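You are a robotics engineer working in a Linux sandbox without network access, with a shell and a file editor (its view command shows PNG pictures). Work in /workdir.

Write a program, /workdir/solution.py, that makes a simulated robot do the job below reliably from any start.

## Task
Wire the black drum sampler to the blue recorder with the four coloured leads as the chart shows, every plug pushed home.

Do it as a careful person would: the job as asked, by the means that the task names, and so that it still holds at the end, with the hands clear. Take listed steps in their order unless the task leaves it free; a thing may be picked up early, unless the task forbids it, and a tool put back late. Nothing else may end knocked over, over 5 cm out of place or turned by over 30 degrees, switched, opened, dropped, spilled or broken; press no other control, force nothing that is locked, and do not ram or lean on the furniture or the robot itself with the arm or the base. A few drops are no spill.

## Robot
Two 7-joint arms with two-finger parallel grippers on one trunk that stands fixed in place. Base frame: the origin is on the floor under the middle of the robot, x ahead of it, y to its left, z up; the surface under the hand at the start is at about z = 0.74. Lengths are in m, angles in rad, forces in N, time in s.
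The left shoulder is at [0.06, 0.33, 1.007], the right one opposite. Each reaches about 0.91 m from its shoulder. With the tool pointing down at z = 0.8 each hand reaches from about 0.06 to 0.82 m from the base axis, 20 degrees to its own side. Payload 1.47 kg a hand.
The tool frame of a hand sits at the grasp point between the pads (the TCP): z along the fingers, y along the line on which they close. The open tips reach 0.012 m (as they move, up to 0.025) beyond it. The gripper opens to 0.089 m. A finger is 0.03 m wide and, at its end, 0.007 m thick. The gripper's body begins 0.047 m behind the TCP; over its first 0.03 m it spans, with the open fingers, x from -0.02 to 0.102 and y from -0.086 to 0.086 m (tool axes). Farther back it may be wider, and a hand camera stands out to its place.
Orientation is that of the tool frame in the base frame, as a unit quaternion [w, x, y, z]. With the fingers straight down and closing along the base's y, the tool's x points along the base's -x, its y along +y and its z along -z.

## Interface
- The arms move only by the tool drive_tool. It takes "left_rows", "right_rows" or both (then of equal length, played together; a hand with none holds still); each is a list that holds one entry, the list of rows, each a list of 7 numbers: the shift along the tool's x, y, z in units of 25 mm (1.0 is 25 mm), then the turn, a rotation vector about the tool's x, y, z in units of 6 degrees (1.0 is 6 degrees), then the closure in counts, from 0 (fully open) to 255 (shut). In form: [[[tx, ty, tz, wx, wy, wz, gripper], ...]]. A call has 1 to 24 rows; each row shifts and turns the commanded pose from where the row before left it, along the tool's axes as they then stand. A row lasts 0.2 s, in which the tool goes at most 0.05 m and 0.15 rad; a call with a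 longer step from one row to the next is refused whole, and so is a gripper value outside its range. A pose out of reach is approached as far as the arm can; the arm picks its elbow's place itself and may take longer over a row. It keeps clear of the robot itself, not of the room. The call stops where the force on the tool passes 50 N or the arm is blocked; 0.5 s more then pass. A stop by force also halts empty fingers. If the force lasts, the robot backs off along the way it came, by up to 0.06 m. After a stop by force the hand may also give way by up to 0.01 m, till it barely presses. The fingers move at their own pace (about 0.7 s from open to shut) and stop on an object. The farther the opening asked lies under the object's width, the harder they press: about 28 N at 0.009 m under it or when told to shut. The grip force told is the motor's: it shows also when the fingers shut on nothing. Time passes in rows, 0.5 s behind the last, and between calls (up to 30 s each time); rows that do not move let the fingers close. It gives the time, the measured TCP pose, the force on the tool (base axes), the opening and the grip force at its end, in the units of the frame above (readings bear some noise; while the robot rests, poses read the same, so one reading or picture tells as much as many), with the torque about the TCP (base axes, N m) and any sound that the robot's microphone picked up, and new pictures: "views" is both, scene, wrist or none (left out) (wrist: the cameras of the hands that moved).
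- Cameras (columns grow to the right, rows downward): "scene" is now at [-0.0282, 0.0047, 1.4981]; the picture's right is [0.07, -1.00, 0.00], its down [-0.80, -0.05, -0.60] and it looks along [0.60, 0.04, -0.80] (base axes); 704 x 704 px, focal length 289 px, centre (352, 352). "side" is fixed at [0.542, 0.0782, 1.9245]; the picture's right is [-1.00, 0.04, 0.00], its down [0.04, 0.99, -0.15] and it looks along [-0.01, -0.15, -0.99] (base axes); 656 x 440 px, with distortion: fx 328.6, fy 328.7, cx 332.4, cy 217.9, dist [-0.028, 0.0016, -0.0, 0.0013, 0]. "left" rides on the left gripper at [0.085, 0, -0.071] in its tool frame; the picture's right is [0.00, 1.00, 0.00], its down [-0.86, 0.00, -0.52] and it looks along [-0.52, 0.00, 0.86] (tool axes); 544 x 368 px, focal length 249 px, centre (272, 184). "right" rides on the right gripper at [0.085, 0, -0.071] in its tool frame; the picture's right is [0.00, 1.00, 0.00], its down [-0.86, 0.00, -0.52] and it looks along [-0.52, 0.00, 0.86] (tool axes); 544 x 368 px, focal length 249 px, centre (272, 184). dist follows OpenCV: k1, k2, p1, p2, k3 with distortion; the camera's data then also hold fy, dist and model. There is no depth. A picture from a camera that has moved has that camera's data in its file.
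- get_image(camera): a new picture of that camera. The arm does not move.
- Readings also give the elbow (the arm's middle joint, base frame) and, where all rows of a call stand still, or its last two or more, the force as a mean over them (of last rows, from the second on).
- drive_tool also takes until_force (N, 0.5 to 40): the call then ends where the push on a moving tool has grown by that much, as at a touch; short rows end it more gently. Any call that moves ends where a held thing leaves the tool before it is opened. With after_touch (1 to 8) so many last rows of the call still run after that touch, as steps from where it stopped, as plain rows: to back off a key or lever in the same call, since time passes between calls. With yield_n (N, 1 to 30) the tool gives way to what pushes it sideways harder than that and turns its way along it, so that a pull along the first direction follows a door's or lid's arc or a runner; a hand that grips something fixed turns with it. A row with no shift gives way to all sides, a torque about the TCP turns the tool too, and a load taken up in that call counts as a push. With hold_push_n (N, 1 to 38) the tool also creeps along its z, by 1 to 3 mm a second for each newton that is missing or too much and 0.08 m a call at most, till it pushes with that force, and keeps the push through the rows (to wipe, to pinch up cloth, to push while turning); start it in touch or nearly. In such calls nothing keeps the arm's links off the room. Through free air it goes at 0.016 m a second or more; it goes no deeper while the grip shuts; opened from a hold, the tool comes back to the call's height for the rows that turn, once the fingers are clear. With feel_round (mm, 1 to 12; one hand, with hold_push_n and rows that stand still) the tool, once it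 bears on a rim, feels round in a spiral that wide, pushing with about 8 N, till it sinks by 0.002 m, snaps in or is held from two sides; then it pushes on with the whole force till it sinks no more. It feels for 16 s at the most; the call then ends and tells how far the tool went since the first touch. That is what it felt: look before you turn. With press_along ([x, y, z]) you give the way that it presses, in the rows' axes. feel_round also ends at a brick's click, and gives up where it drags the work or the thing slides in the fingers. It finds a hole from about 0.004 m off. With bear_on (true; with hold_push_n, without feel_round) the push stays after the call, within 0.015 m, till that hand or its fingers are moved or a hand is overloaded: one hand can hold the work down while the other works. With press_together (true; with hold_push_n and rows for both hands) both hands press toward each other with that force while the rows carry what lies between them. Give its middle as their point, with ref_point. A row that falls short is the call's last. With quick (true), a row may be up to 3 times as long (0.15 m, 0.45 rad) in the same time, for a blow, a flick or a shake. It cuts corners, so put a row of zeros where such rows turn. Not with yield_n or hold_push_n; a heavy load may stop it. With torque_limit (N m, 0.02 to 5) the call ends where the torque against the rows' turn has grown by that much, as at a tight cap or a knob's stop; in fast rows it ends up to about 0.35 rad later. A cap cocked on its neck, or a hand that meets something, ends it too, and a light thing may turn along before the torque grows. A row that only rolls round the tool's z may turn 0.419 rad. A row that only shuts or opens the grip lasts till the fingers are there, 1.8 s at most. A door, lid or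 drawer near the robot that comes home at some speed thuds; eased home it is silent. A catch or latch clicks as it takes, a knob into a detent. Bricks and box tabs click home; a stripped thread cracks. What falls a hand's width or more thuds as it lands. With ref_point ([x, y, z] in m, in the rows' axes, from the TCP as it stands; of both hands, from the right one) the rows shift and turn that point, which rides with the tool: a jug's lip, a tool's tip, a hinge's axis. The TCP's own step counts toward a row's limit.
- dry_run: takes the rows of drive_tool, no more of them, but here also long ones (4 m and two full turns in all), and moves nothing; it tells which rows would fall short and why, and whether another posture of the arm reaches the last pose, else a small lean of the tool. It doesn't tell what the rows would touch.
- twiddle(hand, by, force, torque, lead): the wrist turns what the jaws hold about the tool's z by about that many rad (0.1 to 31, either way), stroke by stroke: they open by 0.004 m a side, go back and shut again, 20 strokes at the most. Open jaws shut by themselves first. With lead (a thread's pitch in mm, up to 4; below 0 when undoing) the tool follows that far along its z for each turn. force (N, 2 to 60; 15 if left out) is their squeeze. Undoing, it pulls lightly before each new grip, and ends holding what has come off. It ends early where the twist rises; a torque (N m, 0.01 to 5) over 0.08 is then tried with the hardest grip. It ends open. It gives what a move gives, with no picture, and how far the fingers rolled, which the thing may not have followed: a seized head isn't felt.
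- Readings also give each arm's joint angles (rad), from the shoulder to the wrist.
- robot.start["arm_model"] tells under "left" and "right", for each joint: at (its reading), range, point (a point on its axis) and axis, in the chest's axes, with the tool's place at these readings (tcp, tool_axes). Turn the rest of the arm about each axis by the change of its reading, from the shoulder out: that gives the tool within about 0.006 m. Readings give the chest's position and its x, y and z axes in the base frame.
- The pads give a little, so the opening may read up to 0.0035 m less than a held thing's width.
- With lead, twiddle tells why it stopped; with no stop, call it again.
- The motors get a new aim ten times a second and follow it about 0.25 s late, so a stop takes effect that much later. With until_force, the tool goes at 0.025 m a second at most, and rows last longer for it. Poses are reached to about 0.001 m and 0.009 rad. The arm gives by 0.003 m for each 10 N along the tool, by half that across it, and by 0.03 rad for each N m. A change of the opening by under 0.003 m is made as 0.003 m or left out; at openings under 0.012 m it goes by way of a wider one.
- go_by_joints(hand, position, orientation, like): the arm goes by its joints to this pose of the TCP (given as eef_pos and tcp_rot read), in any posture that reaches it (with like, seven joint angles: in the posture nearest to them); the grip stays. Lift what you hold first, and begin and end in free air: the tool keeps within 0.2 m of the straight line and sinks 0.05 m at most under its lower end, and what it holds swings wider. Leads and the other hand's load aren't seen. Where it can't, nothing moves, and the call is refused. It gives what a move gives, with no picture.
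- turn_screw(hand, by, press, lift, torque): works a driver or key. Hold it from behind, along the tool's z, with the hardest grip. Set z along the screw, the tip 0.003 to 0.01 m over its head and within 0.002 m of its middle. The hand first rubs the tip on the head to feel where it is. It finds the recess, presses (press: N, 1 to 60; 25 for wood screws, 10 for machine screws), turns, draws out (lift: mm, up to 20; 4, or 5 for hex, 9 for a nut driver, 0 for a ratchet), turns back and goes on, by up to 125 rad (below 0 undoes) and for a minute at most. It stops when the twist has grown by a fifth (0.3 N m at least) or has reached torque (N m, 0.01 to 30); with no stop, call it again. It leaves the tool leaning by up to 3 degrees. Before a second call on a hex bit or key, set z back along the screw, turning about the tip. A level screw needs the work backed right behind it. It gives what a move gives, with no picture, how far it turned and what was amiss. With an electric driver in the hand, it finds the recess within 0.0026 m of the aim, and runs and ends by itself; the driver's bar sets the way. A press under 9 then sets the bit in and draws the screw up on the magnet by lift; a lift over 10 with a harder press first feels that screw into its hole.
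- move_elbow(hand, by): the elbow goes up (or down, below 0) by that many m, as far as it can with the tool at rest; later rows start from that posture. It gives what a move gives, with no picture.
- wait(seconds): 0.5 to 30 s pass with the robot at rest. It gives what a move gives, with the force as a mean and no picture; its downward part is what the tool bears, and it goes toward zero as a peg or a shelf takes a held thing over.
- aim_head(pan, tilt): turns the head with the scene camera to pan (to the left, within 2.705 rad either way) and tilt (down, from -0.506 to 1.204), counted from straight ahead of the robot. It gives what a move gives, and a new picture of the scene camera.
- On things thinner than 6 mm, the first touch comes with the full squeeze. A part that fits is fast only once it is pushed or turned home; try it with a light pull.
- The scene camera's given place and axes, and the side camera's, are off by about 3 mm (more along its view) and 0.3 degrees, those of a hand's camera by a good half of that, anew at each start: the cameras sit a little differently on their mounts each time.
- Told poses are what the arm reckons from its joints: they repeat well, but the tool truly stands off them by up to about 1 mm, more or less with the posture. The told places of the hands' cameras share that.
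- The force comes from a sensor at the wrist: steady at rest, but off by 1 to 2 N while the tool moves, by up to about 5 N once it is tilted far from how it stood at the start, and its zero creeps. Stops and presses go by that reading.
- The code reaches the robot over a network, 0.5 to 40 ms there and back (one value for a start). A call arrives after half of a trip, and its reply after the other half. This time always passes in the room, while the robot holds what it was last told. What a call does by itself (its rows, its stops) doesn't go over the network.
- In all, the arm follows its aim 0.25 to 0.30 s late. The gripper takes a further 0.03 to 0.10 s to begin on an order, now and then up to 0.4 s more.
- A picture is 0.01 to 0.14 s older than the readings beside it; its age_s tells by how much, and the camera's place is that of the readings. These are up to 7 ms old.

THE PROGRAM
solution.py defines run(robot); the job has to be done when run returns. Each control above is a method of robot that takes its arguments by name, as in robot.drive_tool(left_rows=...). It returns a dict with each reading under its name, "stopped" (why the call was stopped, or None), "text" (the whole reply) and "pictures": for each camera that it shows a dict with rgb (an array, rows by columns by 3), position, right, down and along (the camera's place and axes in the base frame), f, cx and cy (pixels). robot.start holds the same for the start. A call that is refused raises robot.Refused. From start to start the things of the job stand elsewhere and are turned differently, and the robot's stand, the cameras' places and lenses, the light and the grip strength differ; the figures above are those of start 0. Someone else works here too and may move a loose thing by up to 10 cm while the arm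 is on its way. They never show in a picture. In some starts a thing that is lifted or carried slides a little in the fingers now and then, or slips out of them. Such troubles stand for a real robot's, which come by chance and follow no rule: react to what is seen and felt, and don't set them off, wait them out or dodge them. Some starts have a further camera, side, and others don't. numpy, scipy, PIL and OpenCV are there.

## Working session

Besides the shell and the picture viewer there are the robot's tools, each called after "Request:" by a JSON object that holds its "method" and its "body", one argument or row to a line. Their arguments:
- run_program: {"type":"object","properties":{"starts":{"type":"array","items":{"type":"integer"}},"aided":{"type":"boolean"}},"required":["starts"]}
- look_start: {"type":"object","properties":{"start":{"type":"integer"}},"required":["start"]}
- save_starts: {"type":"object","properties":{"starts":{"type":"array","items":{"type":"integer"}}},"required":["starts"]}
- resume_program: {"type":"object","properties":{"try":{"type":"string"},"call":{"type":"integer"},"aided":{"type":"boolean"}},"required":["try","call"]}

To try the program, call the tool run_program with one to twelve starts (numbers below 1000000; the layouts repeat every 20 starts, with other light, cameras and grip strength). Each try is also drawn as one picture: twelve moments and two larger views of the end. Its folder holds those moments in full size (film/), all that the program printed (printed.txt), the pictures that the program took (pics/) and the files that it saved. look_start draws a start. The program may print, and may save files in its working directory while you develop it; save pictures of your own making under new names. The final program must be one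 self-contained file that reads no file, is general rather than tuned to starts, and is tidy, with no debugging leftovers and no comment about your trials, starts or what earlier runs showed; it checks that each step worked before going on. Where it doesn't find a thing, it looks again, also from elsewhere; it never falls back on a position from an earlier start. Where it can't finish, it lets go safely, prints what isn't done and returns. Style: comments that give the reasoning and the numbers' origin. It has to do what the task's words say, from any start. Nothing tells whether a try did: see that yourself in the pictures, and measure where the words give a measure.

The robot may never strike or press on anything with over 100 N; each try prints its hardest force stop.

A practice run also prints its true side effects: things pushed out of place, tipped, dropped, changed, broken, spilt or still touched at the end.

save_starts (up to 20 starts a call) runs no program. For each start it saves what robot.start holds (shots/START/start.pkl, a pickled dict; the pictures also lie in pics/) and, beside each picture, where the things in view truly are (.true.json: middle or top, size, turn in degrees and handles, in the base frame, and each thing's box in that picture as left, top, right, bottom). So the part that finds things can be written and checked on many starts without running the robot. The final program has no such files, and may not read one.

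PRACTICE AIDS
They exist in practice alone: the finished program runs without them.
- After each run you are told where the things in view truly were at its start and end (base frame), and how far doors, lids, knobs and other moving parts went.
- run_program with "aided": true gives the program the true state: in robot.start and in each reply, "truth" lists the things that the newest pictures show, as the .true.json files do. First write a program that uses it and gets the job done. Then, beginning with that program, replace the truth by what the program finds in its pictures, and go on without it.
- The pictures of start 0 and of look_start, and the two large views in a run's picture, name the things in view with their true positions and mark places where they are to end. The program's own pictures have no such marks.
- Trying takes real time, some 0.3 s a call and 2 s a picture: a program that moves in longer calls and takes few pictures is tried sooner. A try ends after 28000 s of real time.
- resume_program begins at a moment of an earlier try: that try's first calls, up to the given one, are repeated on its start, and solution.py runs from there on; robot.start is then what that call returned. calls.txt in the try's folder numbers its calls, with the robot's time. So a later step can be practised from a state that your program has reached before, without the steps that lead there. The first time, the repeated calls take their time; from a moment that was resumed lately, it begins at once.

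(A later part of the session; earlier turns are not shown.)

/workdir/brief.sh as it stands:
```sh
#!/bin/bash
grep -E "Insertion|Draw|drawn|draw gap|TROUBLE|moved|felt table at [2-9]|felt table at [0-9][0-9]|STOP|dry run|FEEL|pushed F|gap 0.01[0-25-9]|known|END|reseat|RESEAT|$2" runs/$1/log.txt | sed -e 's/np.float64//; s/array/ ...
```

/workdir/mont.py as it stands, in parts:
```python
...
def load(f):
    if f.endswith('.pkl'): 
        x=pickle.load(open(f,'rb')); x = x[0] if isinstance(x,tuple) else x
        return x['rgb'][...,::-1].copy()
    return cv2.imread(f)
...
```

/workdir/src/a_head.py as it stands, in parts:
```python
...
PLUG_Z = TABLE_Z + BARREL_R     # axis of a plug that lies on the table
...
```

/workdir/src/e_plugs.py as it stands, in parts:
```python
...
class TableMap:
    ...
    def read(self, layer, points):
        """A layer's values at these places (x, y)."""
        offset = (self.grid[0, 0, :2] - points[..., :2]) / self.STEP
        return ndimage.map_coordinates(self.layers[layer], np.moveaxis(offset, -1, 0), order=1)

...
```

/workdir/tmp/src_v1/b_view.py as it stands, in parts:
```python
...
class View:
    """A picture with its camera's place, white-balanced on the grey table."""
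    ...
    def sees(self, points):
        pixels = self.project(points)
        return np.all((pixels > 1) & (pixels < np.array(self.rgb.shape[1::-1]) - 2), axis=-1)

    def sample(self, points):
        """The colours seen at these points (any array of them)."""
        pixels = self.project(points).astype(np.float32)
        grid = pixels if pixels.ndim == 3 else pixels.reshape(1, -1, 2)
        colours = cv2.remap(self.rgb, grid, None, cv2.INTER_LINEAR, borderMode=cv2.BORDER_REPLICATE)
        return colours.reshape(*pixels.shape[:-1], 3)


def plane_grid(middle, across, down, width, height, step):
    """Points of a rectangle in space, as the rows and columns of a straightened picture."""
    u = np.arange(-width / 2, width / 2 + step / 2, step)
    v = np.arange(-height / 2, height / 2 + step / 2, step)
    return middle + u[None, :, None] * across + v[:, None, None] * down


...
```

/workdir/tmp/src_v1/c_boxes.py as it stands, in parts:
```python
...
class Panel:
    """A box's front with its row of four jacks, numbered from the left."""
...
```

```bash
cd /workdir && ls runs | tail -20; ls runs/015_start7 runs/015_start7/film; ./brief.sh 015_start7 NOTHING | head -150
```

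```text
007_start18
007_start19
008_start13
008_start18
008_start5
008_start9
009_start9
010_start9
011_start9
012_start9
013_start12
014_start0
014_start12
014_start8
015_start0
015_start10
015_start2
015_start4
015_start7
015_start8
runs/015_start7:
calls.txt
film
film.png
log.txt
pics
printed.txt
rec01_ready.pkl
rec02_home.pkl
rec03_ready.pkl
rec04_home.pkl
rec05_ready.pkl
rec06_home.pkl
rec07_ready.pkl
rec08_home.pkl
rec09_ready.pkl
rec10_home.pkl
rec11_ready.pkl
rec12_home.pkl
solution.py

runs/015_start7/film:
00_0s.png
01_44s.png
02_106s.png
03_171s.png
04_278s.png
05_429s.png
06_688s.png
07_848s.png
08_1053s.png
09_1296s.png
10_1678s.png
11_2031s.png
  46.2 #38 known [2, 2, 2, 2]
  46.2 #39 yellow recorder Ins right at [-0.002 -0.227] 0.11 skew 0 pitch 0.28  0.0
 102.3 #75 yellow sampler Draw right at [-0.002 -0.277] -0.37 skew 0.7 pitch 0 behind 0.03 
 116.1 #86   draw gap 0.0041
 118.7 #87   drawn False 0.0041 expect [-0.041 -0.282] -0.37
 125.5 #95 yellow sampler Ins right at [-0.034 -0.244] -0.57  0.0
 134.5 #101   felt table at 3.6 True
 134.5 #101 TROUBLE the fingers did not get down to the table
 143.2 #109 yellow sampler Draw right at [-0.034 -0.244] -0.56 behind 0.03 
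 156.0 #118   draw gap 0.0041
 158.6 #119   drawn False 0.0041 expect [-0.068 -0.224] -0.56
 165.7 #127 yellow sampler Ins right at [-0.068 -0.223] -0.56  0.0
 227.0 #163 green sampler Ins left at [-0.015  0.235] -0.36  0.0
 292.9 #210 green recorder Draw left at [0.003 0.289] -0.21 behind 0.08 
 305.4 #218   draw gap 0.0041
 308.1 #219   drawn False 0.0041 expect [-0.037  0.29 ] -0.21
 314.9 #227 green recorder Draw left at [-0.035  0.306] 0.05 behind 0.06 
 329.3 #238   draw gap 0.0041
 332.0 #239   drawn False 0.0041 expect [-0.075  0.3  ] 0.05
 338.8 #247 green recorder Draw left at [-0.073  0.301] 0.15 behind 0.06 
 352.3 #257   draw gap 0.0041
 355.0 #258   drawn False 0.0041 expect [-0.099  0.27 ] 0.15
 362.4 #266 green recorder Ins 1 left at [-0.099  0.273] 0.23  -0.5
 371.7 #273   felt table at 4.5 True
 371.7 #273 TROUBLE the fingers did not get down to the table
 382.6 #281 green recorder Draw 1 left at [-0.099  0.273] 0.22  
 394.5 #290   felt table at 4.6 True
 396.2 #292   draw gap 0.0135
 398.9 #293   drawn False 0.0135 expect [-0.138  0.264] 0.22
 406.6 #301 green recorder Ins 1 left at [-0.137  0.27 ] 0.61  -0.5
 415.7 #307   felt table at 4.5 True
 415.7 #307 TROUBLE the fingers did not get down to the table
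 424.9 #315 green recorder Draw left at [-0.138  0.27 ] 0.62 behind 0.05 
 438.7 #324   draw gap 0.0041
 441.3 #325   drawn False 0.0041 expect [-0.132  0.231] 0.62
 448.7 #333 green recorder Ins 1 left at [-0.138  0.239] 0.75  -0.5
 484.1 #347    > STOP stopped in row 10 (left hand): the held thing left the tool; the commanded pose is now the measured one
 505.1 #351 TROUBLE the left hand did not get where it should: stopped in row 10 (left hand): the held thing left the tool; the commanded pose is now 
 515.7 #360 green recorder Draw left at [-0.134  0.247] 1.01 behind 0.03 
 531.7 #371   draw gap 0.0035
 535.5 #372   drawn False 0.0035 expect [-0.125  0.317] 1.01
 542.9 #380 green recorder Ins left at [-0.113  0.308] 0.84  -0.5
 612.0 #422 red sampler Ins left at [-0.102  0.151] -1.1  0.0
 617.1 #425   moved
 626.8 #431 red sampler Draw 1 right at [-0.063  0.094] 0.38 behind 0.05 
 641.5 #441   felt table at 3.9 True
 643.4 #443   draw gap 0.0041
 645.4 #444   drawn True 0.0041 expect [-0.085 -0.241] -1.22
 650.5 #448 white recorder Ins right at [ 0.107 -0.287] -0.26  0.0
 718.2 #490 white sampler Ins right at [-0.002 -0.333] -0.45  0.0
 792.2 #530 red sampler Draw 1 right at [-0.067  0.092] 0.48 behind 0.03 
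 806.2 #539   draw gap 0.0035
 808.1 #540   drawn True 0.0035 expect [-0.078 -0.223] -1.12
 822.1 #549 red sampler Draw 1 left at [-0.069  0.092] 0.59 behind 0.05 
 836.0 #558   felt table at 4.5 True
 837.7 #560   draw gap 0.0041
 844.5 #561   drawn True 0.0041 expect [-0.091  0.262] -0.21
 850.8 #564    > STOP stopped in row 7 (left hand): the force on the tool passed its limit at 62 N (the readings are from after the stop); the command
 933.2 #641 red sampler Draw left at [-0.105  0.203] 0.96 behind 0.16 
 948.5 #650   draw gap 0.0041
 951.1 #651   drawn False 0.0041 expect [-0.1    0.163] 0.96
1031.2 #728 red sampler Ins 1 right at [-0.15   0.124] -2.02  0.0
1045.1 #736 TROUBLE the fingers did not shut on the barrel alone
1132.1 #816 red sampler Ins 1 left at [-0.107  0.167] 0.69  0.0
1143.3 #824   felt table at 18.3 True
1143.3 #824 TROUBLE the fingers did not get down to the table
1225.6 #903 red sampler Draw 1 left at [-0.108  0.166] 0.7  
1233.7 #908   felt table at 18.7 True
1233.7 #908 TROUBLE the fingers did not get down to the table
1316.7 #987 red sampler Draw 1 left at [-0.109  0.166] 0.71 behind 0.03 
1328.5 #994   felt table at 5.6 True
1330.5 #996   draw gap 0.0032
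1334.6 #997   drawn True 0.0032 expect [-0.13   0.233] 0.71
1411.3 #1073 TROUBLE no plug was found
1488.9 #1148 TROUBLE no plug was found
1565.6 #1223 TROUBLE no plug was found
1642.8 #1298 TROUBLE no plug was found
1719.3 #1373 TROUBLE no plug was found
1796.0 #1448 TROUBLE no plug was found
1871.7 #1523 TROUBLE no plug was found
1950.3 #1598 TROUBLE no plug was found
2026.0 #1673 TROUBLE no plug was found
2031.4 #1676 END
```

View /workdir/runs/015_start7/film.png

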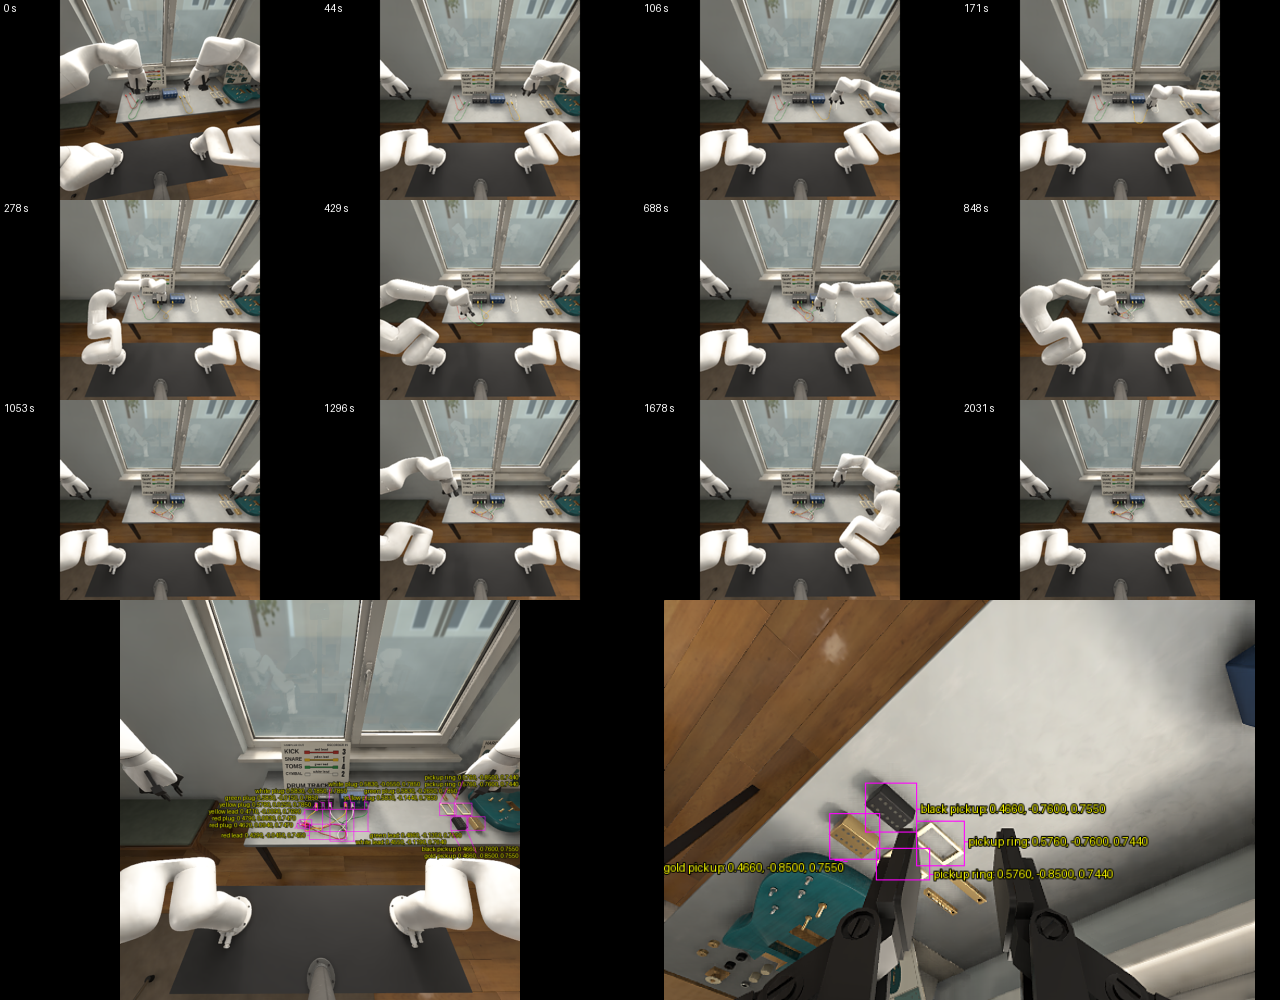

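```bash
cd /workdir && ls runs/015_start7/pics | head -100 | tr '\n' ' '; head -60 runs/015_start7/calls.txt | cut -c1-160; cat mont.py
```

```text
000_left.json 000_left.png 000_right.json 000_right.png 000_scene.json 000_scene.png 000_side.json 000_side.png 007_scene.json 007_scene.png 010_right.json 010_right.png 014_right.json 014_right.png 020_left.json 020_left.png 023_left.json 023_left.png 026_left.json 026_left.png 031_left.json 031_left.png 034_left.json 034_left.png 042_right.json 042_right.png 045_right.json 045_right.png 048_right.json 048_right.png 064_right.json 064_right.png 082_right.json 082_right.png 090_right.json 090_right.png 093_right.json 093_right.png 1001_right.json 1001_right.png 1004_right.json 1004_right.png 1007_right.json 1007_right.png 1012_left.json 1012_left.png 1015_left.json 1015_left.png 1018_left.json 1018_left.png 1021_left.json 1021_left.png 1024_left.json 1024_left.png 1027_left.json 1027_left.png 1033_right.json 1033_right.png 1036_right.json 1036_right.png 1039_right.json 1039_right.png 1042_right.json 1042_right.png 1045_right.json 1045_right.png 1050_left.json 1050_left.png 1065_left.json 1065_left.png 1068_left.json 1068_left.png 1071_left.json 1071_left.png 1074_left.json 1074_left.png 1077_left.json 1077_left.png 1080_left.json 1080_left.png 1086_right.json 1086_right.png 1089_right.json 1089_right.png 1092_right.json 1092_right.png 1095_right.json 1095_right.png 1098_right.json 1098_right.png 1103_left.json 1103_left.png 1106_left.json 1106_left.png 1109_left.json 1109_left.png 1112_left.json 1112_left.png 1115_left.json 1115_left.png 1 1.2 s drive_tool
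2 5.1 s go_by_joints
3 6.3 s drive_tool
4 10.8 s go_by_joints
5 11.9 s aim_head
6 12.0 s dry_run
7 15.2 s drive_tool
8 15.2 s get_image
9 15.3 s dry_run
10 17.2 s drive_tool
11 17.2 s get_image
12 19.0 s drive_tool
13 21.7 s go_by_joints
14 21.7 s dry_run
15 26.0 s drive_tool
16 26.0 s get_image
17 26.1 s dry_run
18 28.0 s drive_tool
19 28.1 s get_image
20 28.2 s dry_run
21 30.7 s drive_tool
22 30.7 s get_image
23 30.8 s dry_run
24 33.4 s drive_tool
25 34.5 s drive_tool
26 34.5 s get_image
27 35.0 s dry_run
28 36.5 s drive_tool
29 36.6 s get_image
30 38.9 s drive_tool
31 40.1 s go_by_joints
32 40.2 s dry_run
33 42.1 s drive_tool
34 44.1 s drive_tool
35 44.1 s get_image
36 44.5 s dry_run
37 46.2 s drive_tool
38 46.2 s get_image
39 46.6 s dry_run
40 48.5 s drive_tool
41 48.6 s get_image
42 50.1 s drive_tool
43 51.6 s drive_tool
44 53.2 s drive_tool
45 55.5 s drive_tool
46 56.3 s drive_tool
47 57.5 s drive_tool
48 60.8 s drive_tool
49 65.8 s drive_tool
50 73.7 s drive_tool
51 76.8 s drive_tool
52 78.0 s drive_tool
53 78.0 s get_image
54 78.8 s drive_tool
55 81.5 s drive_tool
56 82.5 s drive_tool
57 83.4 s drive_tool
58 84.4 s drive_tool
59 85.4 s drive_tool
60 86.3 s drive_tool
import sys, pickle, numpy as np, cv2
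def load(f):
    if f.endswith('.pkl'): 
        x=pickle.load(open(f,'rb')); x = x[0] if isinstance(x,tuple) else x
        return x['rgb'][...,::-1].copy()
    return cv2.imread(f)
out=sys.argv[1]; cols=int(sys.argv[2]); sc=float(sys.argv[3]); ims=[]
for f in sys.argv[4:]:
    im=load(f)
    if im.shape[:2]==(368,544): im=im[::-1,::-1].copy()
    im=cv2.resize(im,None,fx=sc,fy=sc,interpolation=cv2.INTER_CUBIC if sc>1 else cv2.INTER_AREA)
    cv2.putText(im,f.split('/')[-1][:-4],(5,18),0,.6,(0,255,255),2); ims.append(im)
H=max(i.shape[0] for i in ims); W=max(i.shape[1] for i in ims)
ims=[cv2.copyMakeBorder(i,0,H-i.shape[0],0,W-i.shape[1],0) for i in ims]
while len(ims)%cols: ims.append(ims[0]*0)
cv2.imwrite(out,np.vstack([np.hstack(ims[i:i+cols]) for i in range(0,len(ims),cols)]))
```

```bash
cd /workdir && cat > pic.py <<'E'
"""pic.py run out cols scale t1 t2 ... : montage of the program's pictures nearest to these times (a-b for all in a range)"""
import sys, glob, os, re, numpy as np, cv2
run, out, cols, sc = sys.argv[1], sys.argv[2], int(sys.argv[3]), float(sys.argv[4])
calls = [l.split() for l in open(f'runs/{run}/calls.txt')]
shots = [(int(c[0]), float(c[1])) for c in calls if c[3] in ('get_image', 'aim_head')]
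files = sorted((f for f in glob.glob(f'runs/{run}/pics/*.png') if not os.path.basename(f).startswith('000_')), key=lambda f: int(os.path.basename(f).split('_')[0]))
assert len(files) == len(shots), (len(files), len(shots))
sel = []
for a in sys.argv[5:]:
    if '-' in a:
        lo, hi = map(float, a.split('-')); sel += [i for i, s in enumerate(shots) if lo <= s[1] <= hi]
    else: sel.append(int(np.argmin([abs(s[1] - float(a)) for s in shots])))
ims = []
for i in sel:
    im = cv2.imread(files[i])
    if im.shape[:2] == (368, 544): im = im[::-1, ::-1].copy()
    im = cv2.resize(im, None, fx=sc, fy=sc, interpolation=cv2.INTER_CUBIC if sc > 1 else cv2.INTER_AREA)
    cv2.putText(im, '%.0fs #%d %s' % (shots[i][1], shots[i][0], os.path.basename(files[i])[:-4]), (5, 18), 0, .55, (255, 0, 255), 2); ims.append(im)
H = max(i.shape[0] for i in ims); W = max(i.shape[1] for i in ims)
ims = [cv2.copyMakeBorder(i, 0, H - i.shape[0], 0, W - i.shape[1], 0) for i in ims]
while len(ims) % cols: ims.append(ims[0] * 0)
cv2.imwrite(out, np.vstack([np.hstack(ims[i:i + cols]) for i in range(0, len(ims), cols)]))
E
python3 pic.py 015_start7 tmp/m.png 3 0.9 34 230 290 312 337 360 380 404 422
```

```text
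(no output)
```

View /workdir/tmp/m.png

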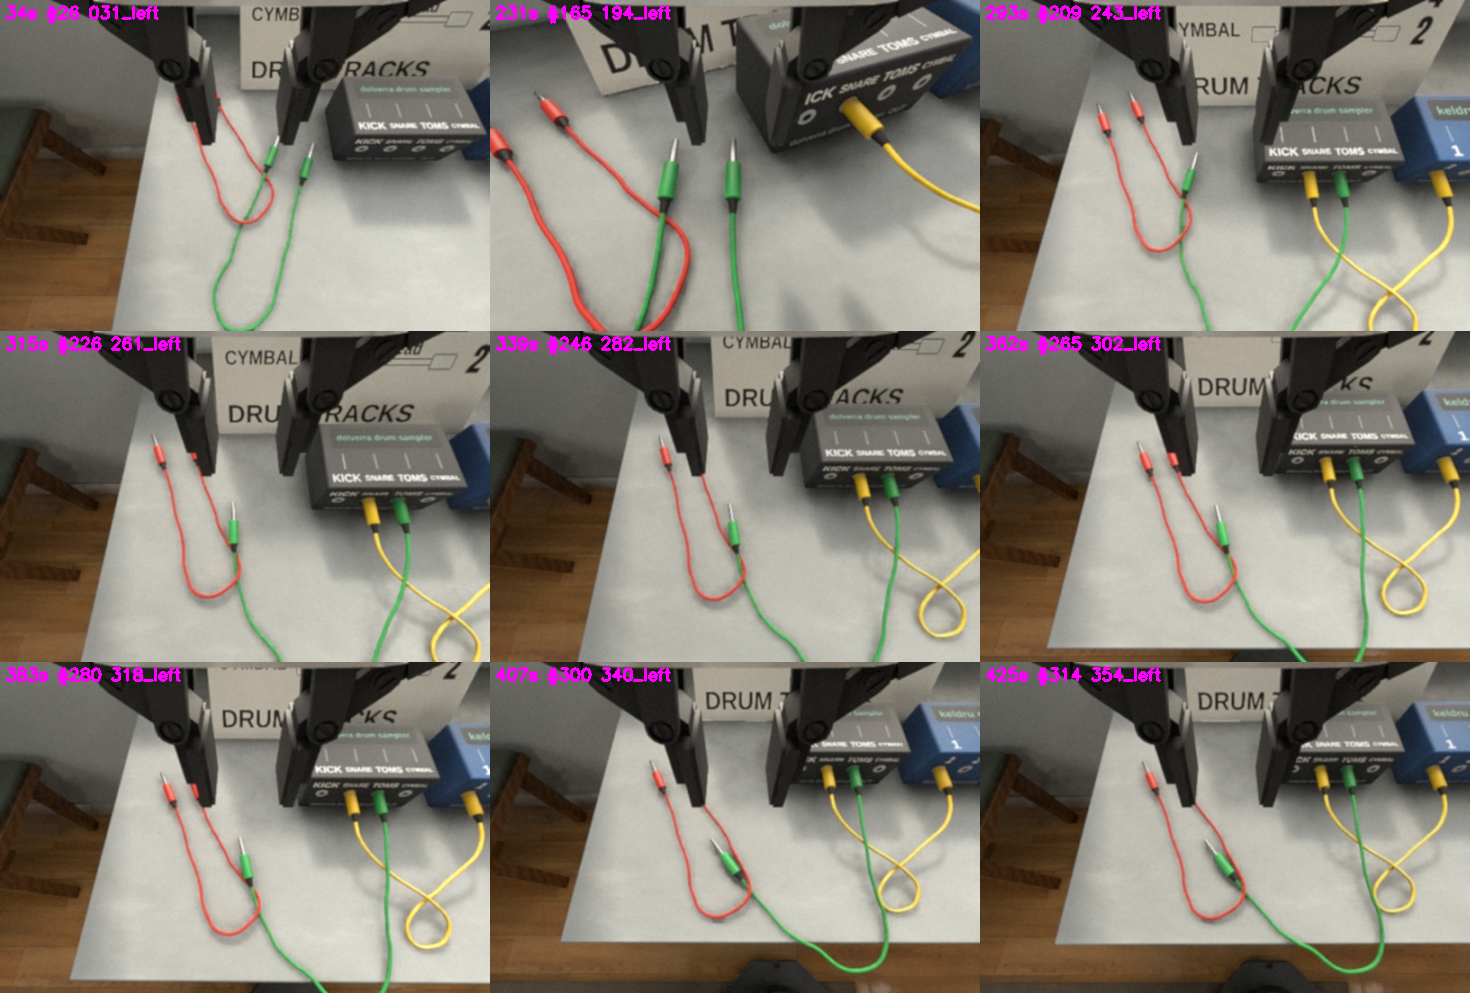

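```bash
cd /workdir && python3 pic.py 015_start7 tmp/m.png 3 0.9 448 453 512 541 547 608 617 632 790 
```

```text
(no output)
```

View /workdir/tmp/m.png

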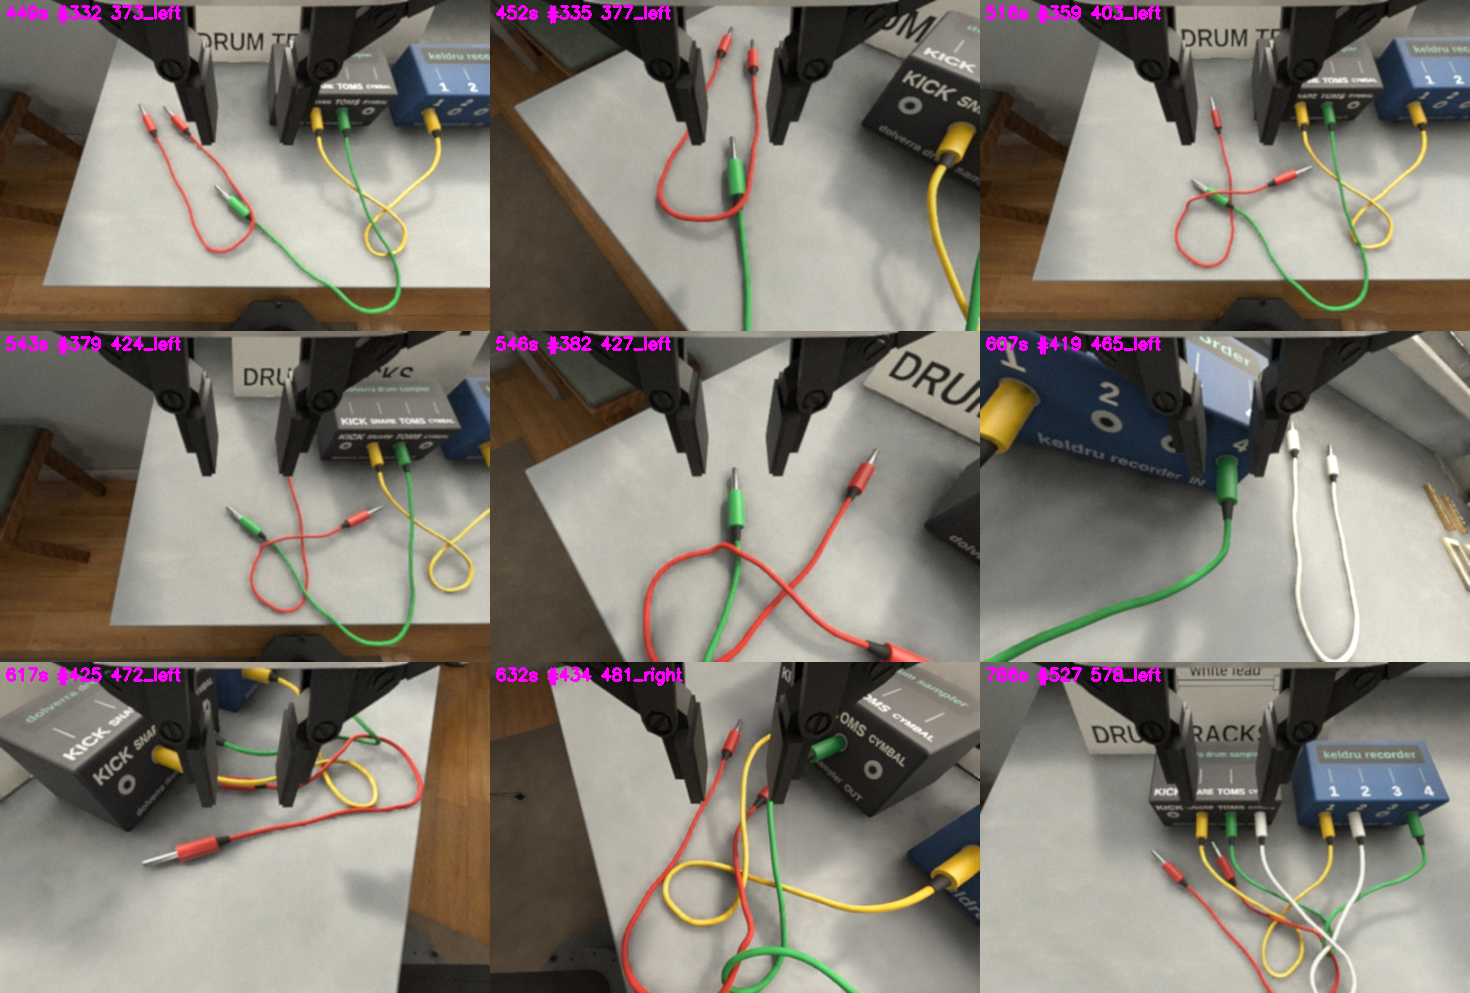

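```bash
cd /workdir && cat t_plan.py | head -70; ls sv; ls runs | sed 's/_start.*//' | sort | uniq -c | tr '\n' ' '
```

```text
import pickle, glob, sys, time
exec(''.join(open(f).read() for f in sorted(glob.glob('src/[a-g]_*.py'))))
np.set_printoptions(precision=2,suppress=True)
L=pickle.load(open('sv/layouts.pkl','rb'))
class R: start=pickle.load(open('shots/0/start.pkl','rb'))
R.start['stopped']=None
for s in range(20):
    d=pickle.load(open(f'sv/{s}.pkl','rb')); pan={k:Panel(*v) for k,v in L[s]['panels'].items()}
    H=[Hand(R,'left'),Hand(R,'right')]; B=Bench(H); B.panels={h:pan for h in H}; B.middle=(pan['sampler'].middle+pan['recorder'].middle)/2
    B.solids=[box_solid(p) for p in pan.values()]+[chart_solid(L[s]['chart']+[-0.02,-0.035,0.023],0)]
    B.wiring={c:dict(sampler=a,recorder=b) for c,(a,b) in zip(COLOURS,[(0,2),(1,0),(2,3),(3,1)])}
    for k in ('left_far','left_near','right_far','right_near'):
        h=H[k[0]=='r']; h.pose=d[k]['pose']; h.look=lambda:View(d[k]['pic']); B.update(h)
    out=[]; t0=time.time()
    for c in COLOURS:
        ps=B.known(c); side=np.sign(ps[0].middle[1]-B.middle[1]); ps.sort(key=lambda p:side*p.middle[1])
        for p,box in zip(ps,BOXES[::int(side)]):
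            o=B.other_plugs(p); i=next(B.insertions(p,box,o,CLEAR),None)
            if i: out.append('%s%s'%(c[0],'' if (i.grip.skew,i.grip.pitch,i.roll)==(0,0,0) else '(%g,%g,%g)'%(i.grip.skew,i.grip.pitch,i.roll))); continue
            q=next(B.draws(p,box,o,CLEAR),None)
            out.append('%s[%s %s]'%(c[0].upper(),'c' if any(B.insertions(p,box,o,1)) else '', q and 'd%.0f %s sk%.1f t%.1f'%(np.linalg.norm(q.point-p.at(0))*100,((q.drawn.middle-p.middle)[:2]*100).round().astype(int),q.grip.skew,q.drawn.yaw-p.yaw)))
    print(s,'%.1fs'%(time.time()-t0),' '.join(out))
0.pkl
1.pkl
10.pkl
11.pkl
12.pkl
13.pkl
14.pkl
15.pkl
16.pkl
17.pkl
18.pkl
19.pkl
2.pkl
3.pkl
4.pkl
5.pkl
6.pkl
7.pkl
8.pkl
9.pkl
layouts.pkl
panels.pkl
      1 002       1 003       1 004       1 005      12 006       8 007       4 008       1 009       1 010       1 011       1 012       1 013       3 014       6 015 
```

```bash
cd /workdir && cat > t_show.py <<'E'
import pickle, glob, sys
exec(''.join(open(f).read() for f in sorted(glob.glob('src/[a-g]_*.py'))))
L=pickle.load(open('sv/layouts.pkl','rb'))
ims=[]
for s in map(int,sys.argv[1:]):
    d=pickle.load(open(f'sv/{s}.pkl','rb')); pan={k:Panel(*v) for k,v in L[s]['panels'].items()}
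    mid=(pan['sampler'].middle+pan['recorder'].middle)/2
    row=[]
    for k,sg in (('left_near',1),('right_near',-1)):
        v=View(d[k]['pic']); g=plane_grid(np.array([mid[0]-0.02,mid[1]+sg*0.33,PLUG_Z]),-Y,-X,0.30,0.52,0.0012)
        im=np.clip(v.sample(g),0,255).astype(np.uint8)[...,::-1].copy(); im[~v.sees(g)]=0
        cv2.putText(im,str(s),(5,18),0,.6,(255,0,255),2); row.append(im)
    ims.append(np.hstack(row))
while len(ims)%3: ims.append(ims[0]*0)
cv2.imwrite('tmp/m.png',np.vstack([np.hstack(ims[i:i+3]) for i in range(0,len(ims),3)]))
E
python3 t_show.py 2 3 5 7 8 13 17 18 10
```

```text
(no output)
```

View /workdir/tmp/m.png

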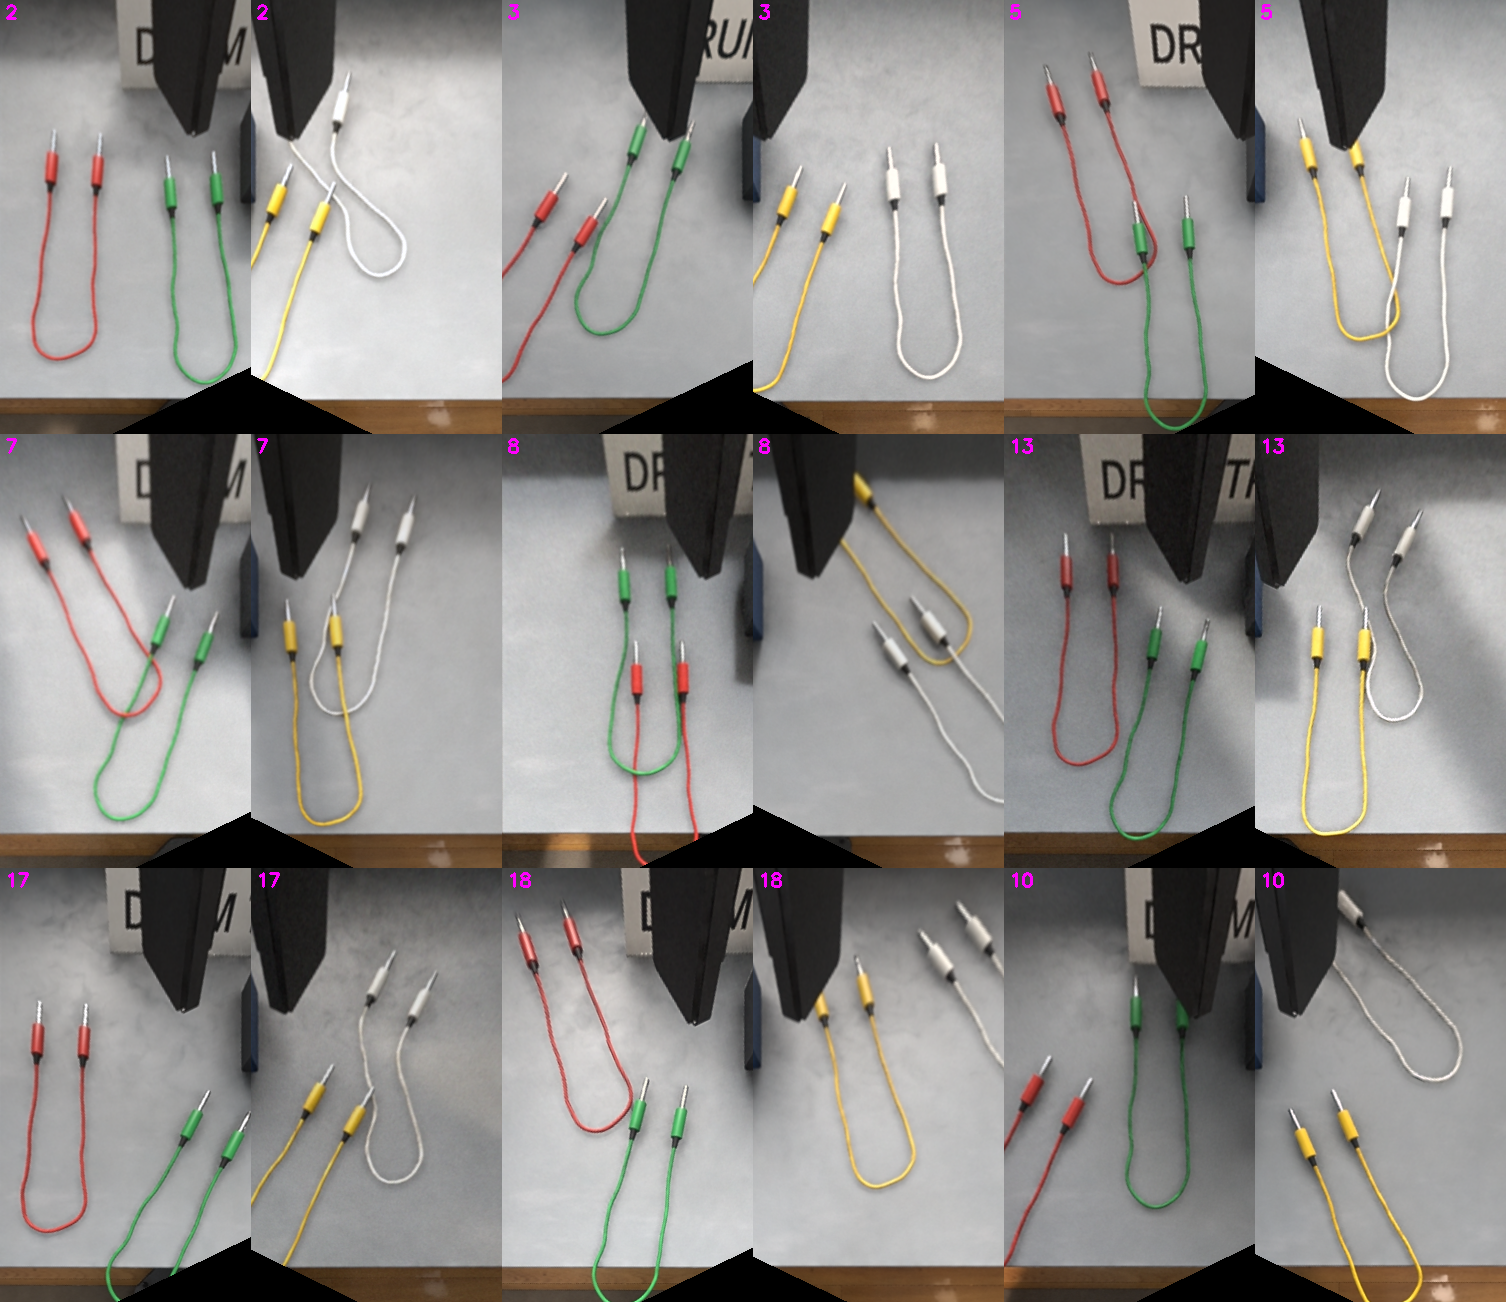

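```bash
cd /workdir && python3 pic.py 015_start7 tmp/m.png 3 0.9 812 826 856 937 1035 1136 1320 1342 1347; sed -n '/^ 448/,/^ 515/p' runs/015_start7/log.txt | cut -c1-220; sed -n '/^ 822/,/^ 933/p' runs/015_start7/log.txt | cut -c1-260; grep -n -A8 "^56[0-4] " runs/015_start7/calls.txt | head -12
```

```text
 448.7 #333 green recorder Insertion 1 left at [-0.138  0.239] 0.75 skew 0 pitch 0  -0.5
 452.0 #335   seen-true along 0.8 across -2.5 z 0.0 yaw -5.9 tilt 90 score 0.74
 452.0 #335   clutter 0.171
 461.4 #342   felt table at 0.7 True
 464.2 #344   gap 0.0135
 484.1 #347    > drive_tool stopped in row 10 (left hand): the held thing left the tool; the commanded pose is now the measured one
 484.1 #347    > STOP stopped in row 10 (left hand): the held thing left the tool; the commanded pose is now the measured one
 505.1 #351 TROUBLE green the left hand did not get where it should: stopped in row 10 (left hand): the held thing left the tool; the commanded pose is now the measured one
 515.7 #360 green recorder Draw 0.045 left at [-0.134  0.247] 1.01 skew 0 pitch 0 behind 0.03 
 822.1 #549 red sampler Draw 1 left at [-0.069  0.092] 0.59 skew 0 pitch 0 behind 0.05 
 836.0 #558   felt table at 4.5 True
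 837.7 #560   draw gap 0.0041
 844.5 #561   drawn True 0.0041 expect [-0.091  0.262] -0.21
 850.8 #564    > STOP stopped in row 7 (left hand): the force on the tool passed its limit at 62 N (the readings are from after the stop); the commanded pose is now the measured one
 933.2 #641 red sampler Draw 0.045 left at [-0.105  0.203] 0.96 skew 0 pitch 0 behind 0.16 
560:560 837.7 s drive_tool
561:561 844.5 s drive_tool
562:562 846.0 s drive_tool
563:563 847.8 s drive_tool
564:564 850.8 s drive_tool
565-565 850.8 s dry_run
566-566 853.0 s drive_tool
567-567 854.0 s drive_tool
568-568 854.0 s get_image
569-569 854.5 s dry_run
570-570 856.2 s drive_tool
571-571 856.2 s get_image
```

View /workdir/tmp/m.png

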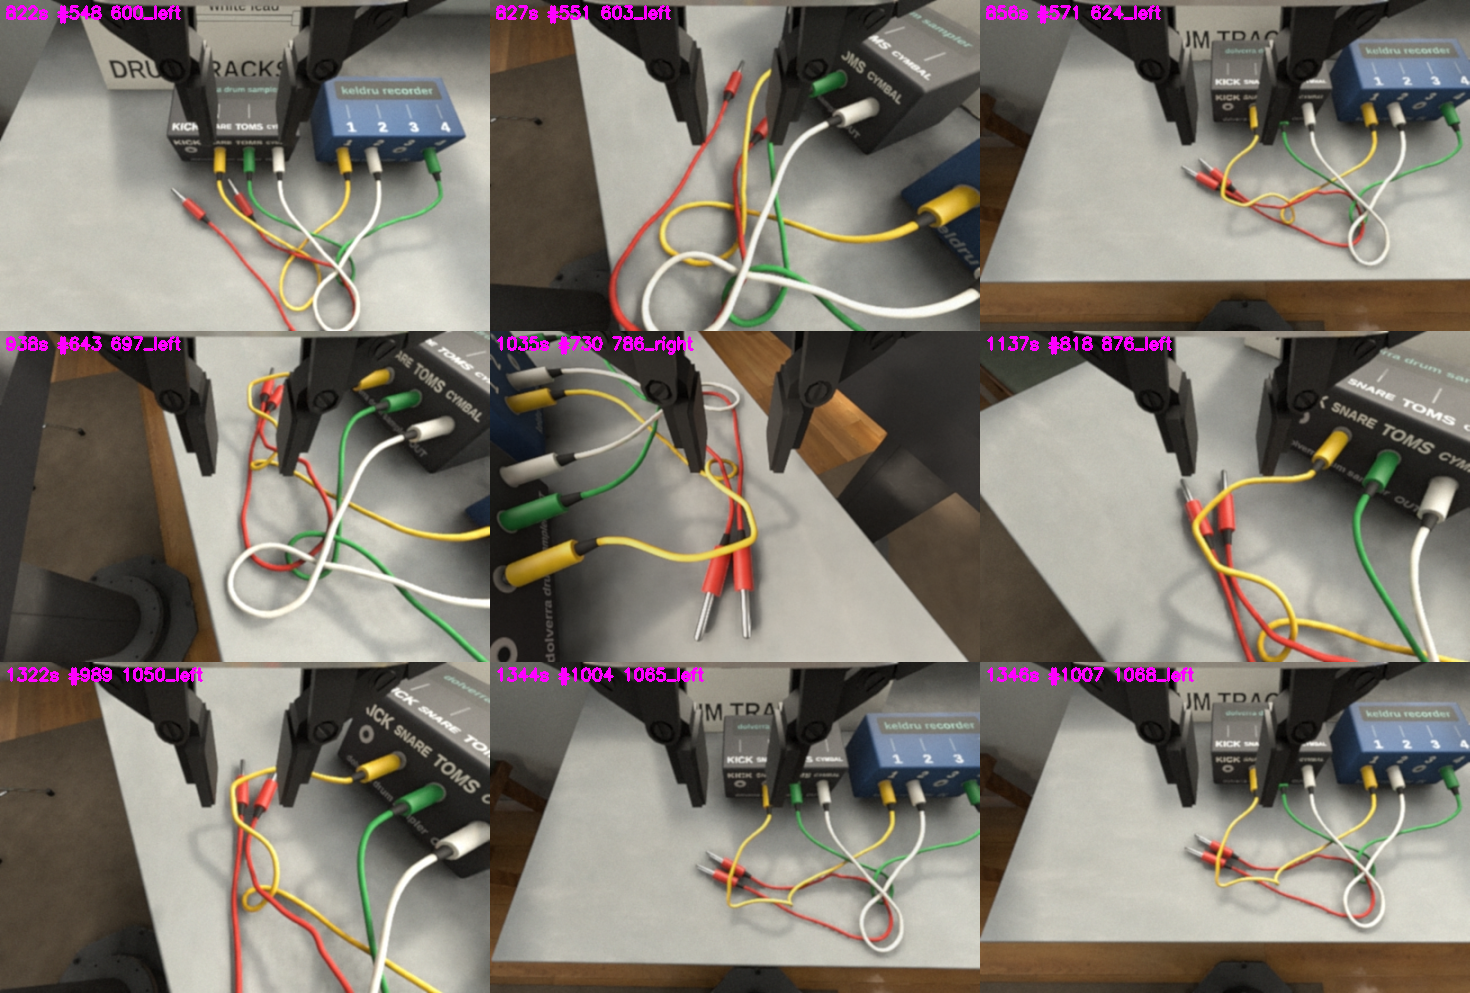

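```bash
cd /workdir && grep -h " aim " runs/015_*/log.txt | awk '{print ($NF=="None")?"none":"ring"}' | sort | uniq -c; grep -h "dry_run" runs/015_*/log.txt | sed 's/^.*dry_run//' | sed 's/[0-9.]\+/N/g' | sort | uniq -c | sort -rn | head; ./brief.sh 015_start10 NOTHING | grep -v "no plug" | uniq -c -f 2 | head -70 | cut -c1-130; grep -h "stands out" runs/015_*/log.txt | awk '{printf "%.1f ", $5*1000}'
```

```text
     45 ring
     20  right hand would fall short: row N, N, N, N, N, N, N (row N: joint N at its end (N is at the shoulder); short by N m and N rad; another posture of the arm reaches the last pose)
     10  right hand would fall short: row N, N, N, N (row N: joint N at its end (N is at the shoulder); short by N m and N rad; another posture of the arm reaches the last pose)
      4  right hand would fall short: row N, N, N, N, N (row N: joint N at its end (N is at the shoulder); short by N m and N rad; another posture of the arm reaches the last pose)
      2  right hand would fall short: row N, N, N, N, N, N (row N: joint N at its end (N is at the shoulder); short by N m and N rad; another posture of the arm reaches the last pose)
      1   51.4 #38 known [2, 2, 2, 2]
      1   51.4 #39 yellow recorder Ins right at [-0.091 -0.24 ] 0.39  0.25
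      1  111.1 #80 yellow sampler Ins right at [-0.073 -0.281] -0.65 skew 0 pitch 0.28  0.5
      1  181.1 #124 green sampler Ins left at [0.066 0.267] 0.01  0.0
      1  242.7 #161 green recorder Ins left at [-0.001  0.313] 0.42  -0.25
      1  311.8 #198 red sampler Ins left at [-0.052  0.397] -0.45 skew 0.2 pitch 0  0.0
     24  922.5 #758   dry run fails
      1  928.7 #784 TROUBLE no way was found to take the plug
     11  934.8 #788   dry run fails
      1  934.8 #799 white recorder Draw right at [ 0.159 -0.249] 0.63 skew 3.14 pitch 0 behind 0.11 
      1  952.3 #809   draw gap 0.004
      1  955.0 #810   drawn False 0.004 expect [ 0.127 -0.272] 0.63
      1  965.4 #818   dry run fails
      1  965.4 #819 white recorder Ins right at [ 0.125 -0.271] 0.65 skew -0.2 pitch 0.28  0.0
      1 1034.1 #861 white sampler Ins right at [ 0.044 -0.298] -0.33  0.5
      1 1653.2 #1424 END
-1.4 -2.2 -1.3 -1.2 -1.6 -0.7 -0.9 -1.5 -2.4 -2.4 -0.5 0.0 -0.7 -2.6 -3.1 -0.1 -0.2 1.1 0.6 1.3 0.8 -0.6 -1.2 -2.3 -2.0 -2.3 -2.4 -3.4 -3.4 -3.2 -3.1 -0.7 -2.1 0.9 0.0 -0.9 -2.5 1.0 1.8 0.8 0.1 -0.4 0.2 -0.1 0.7 
```

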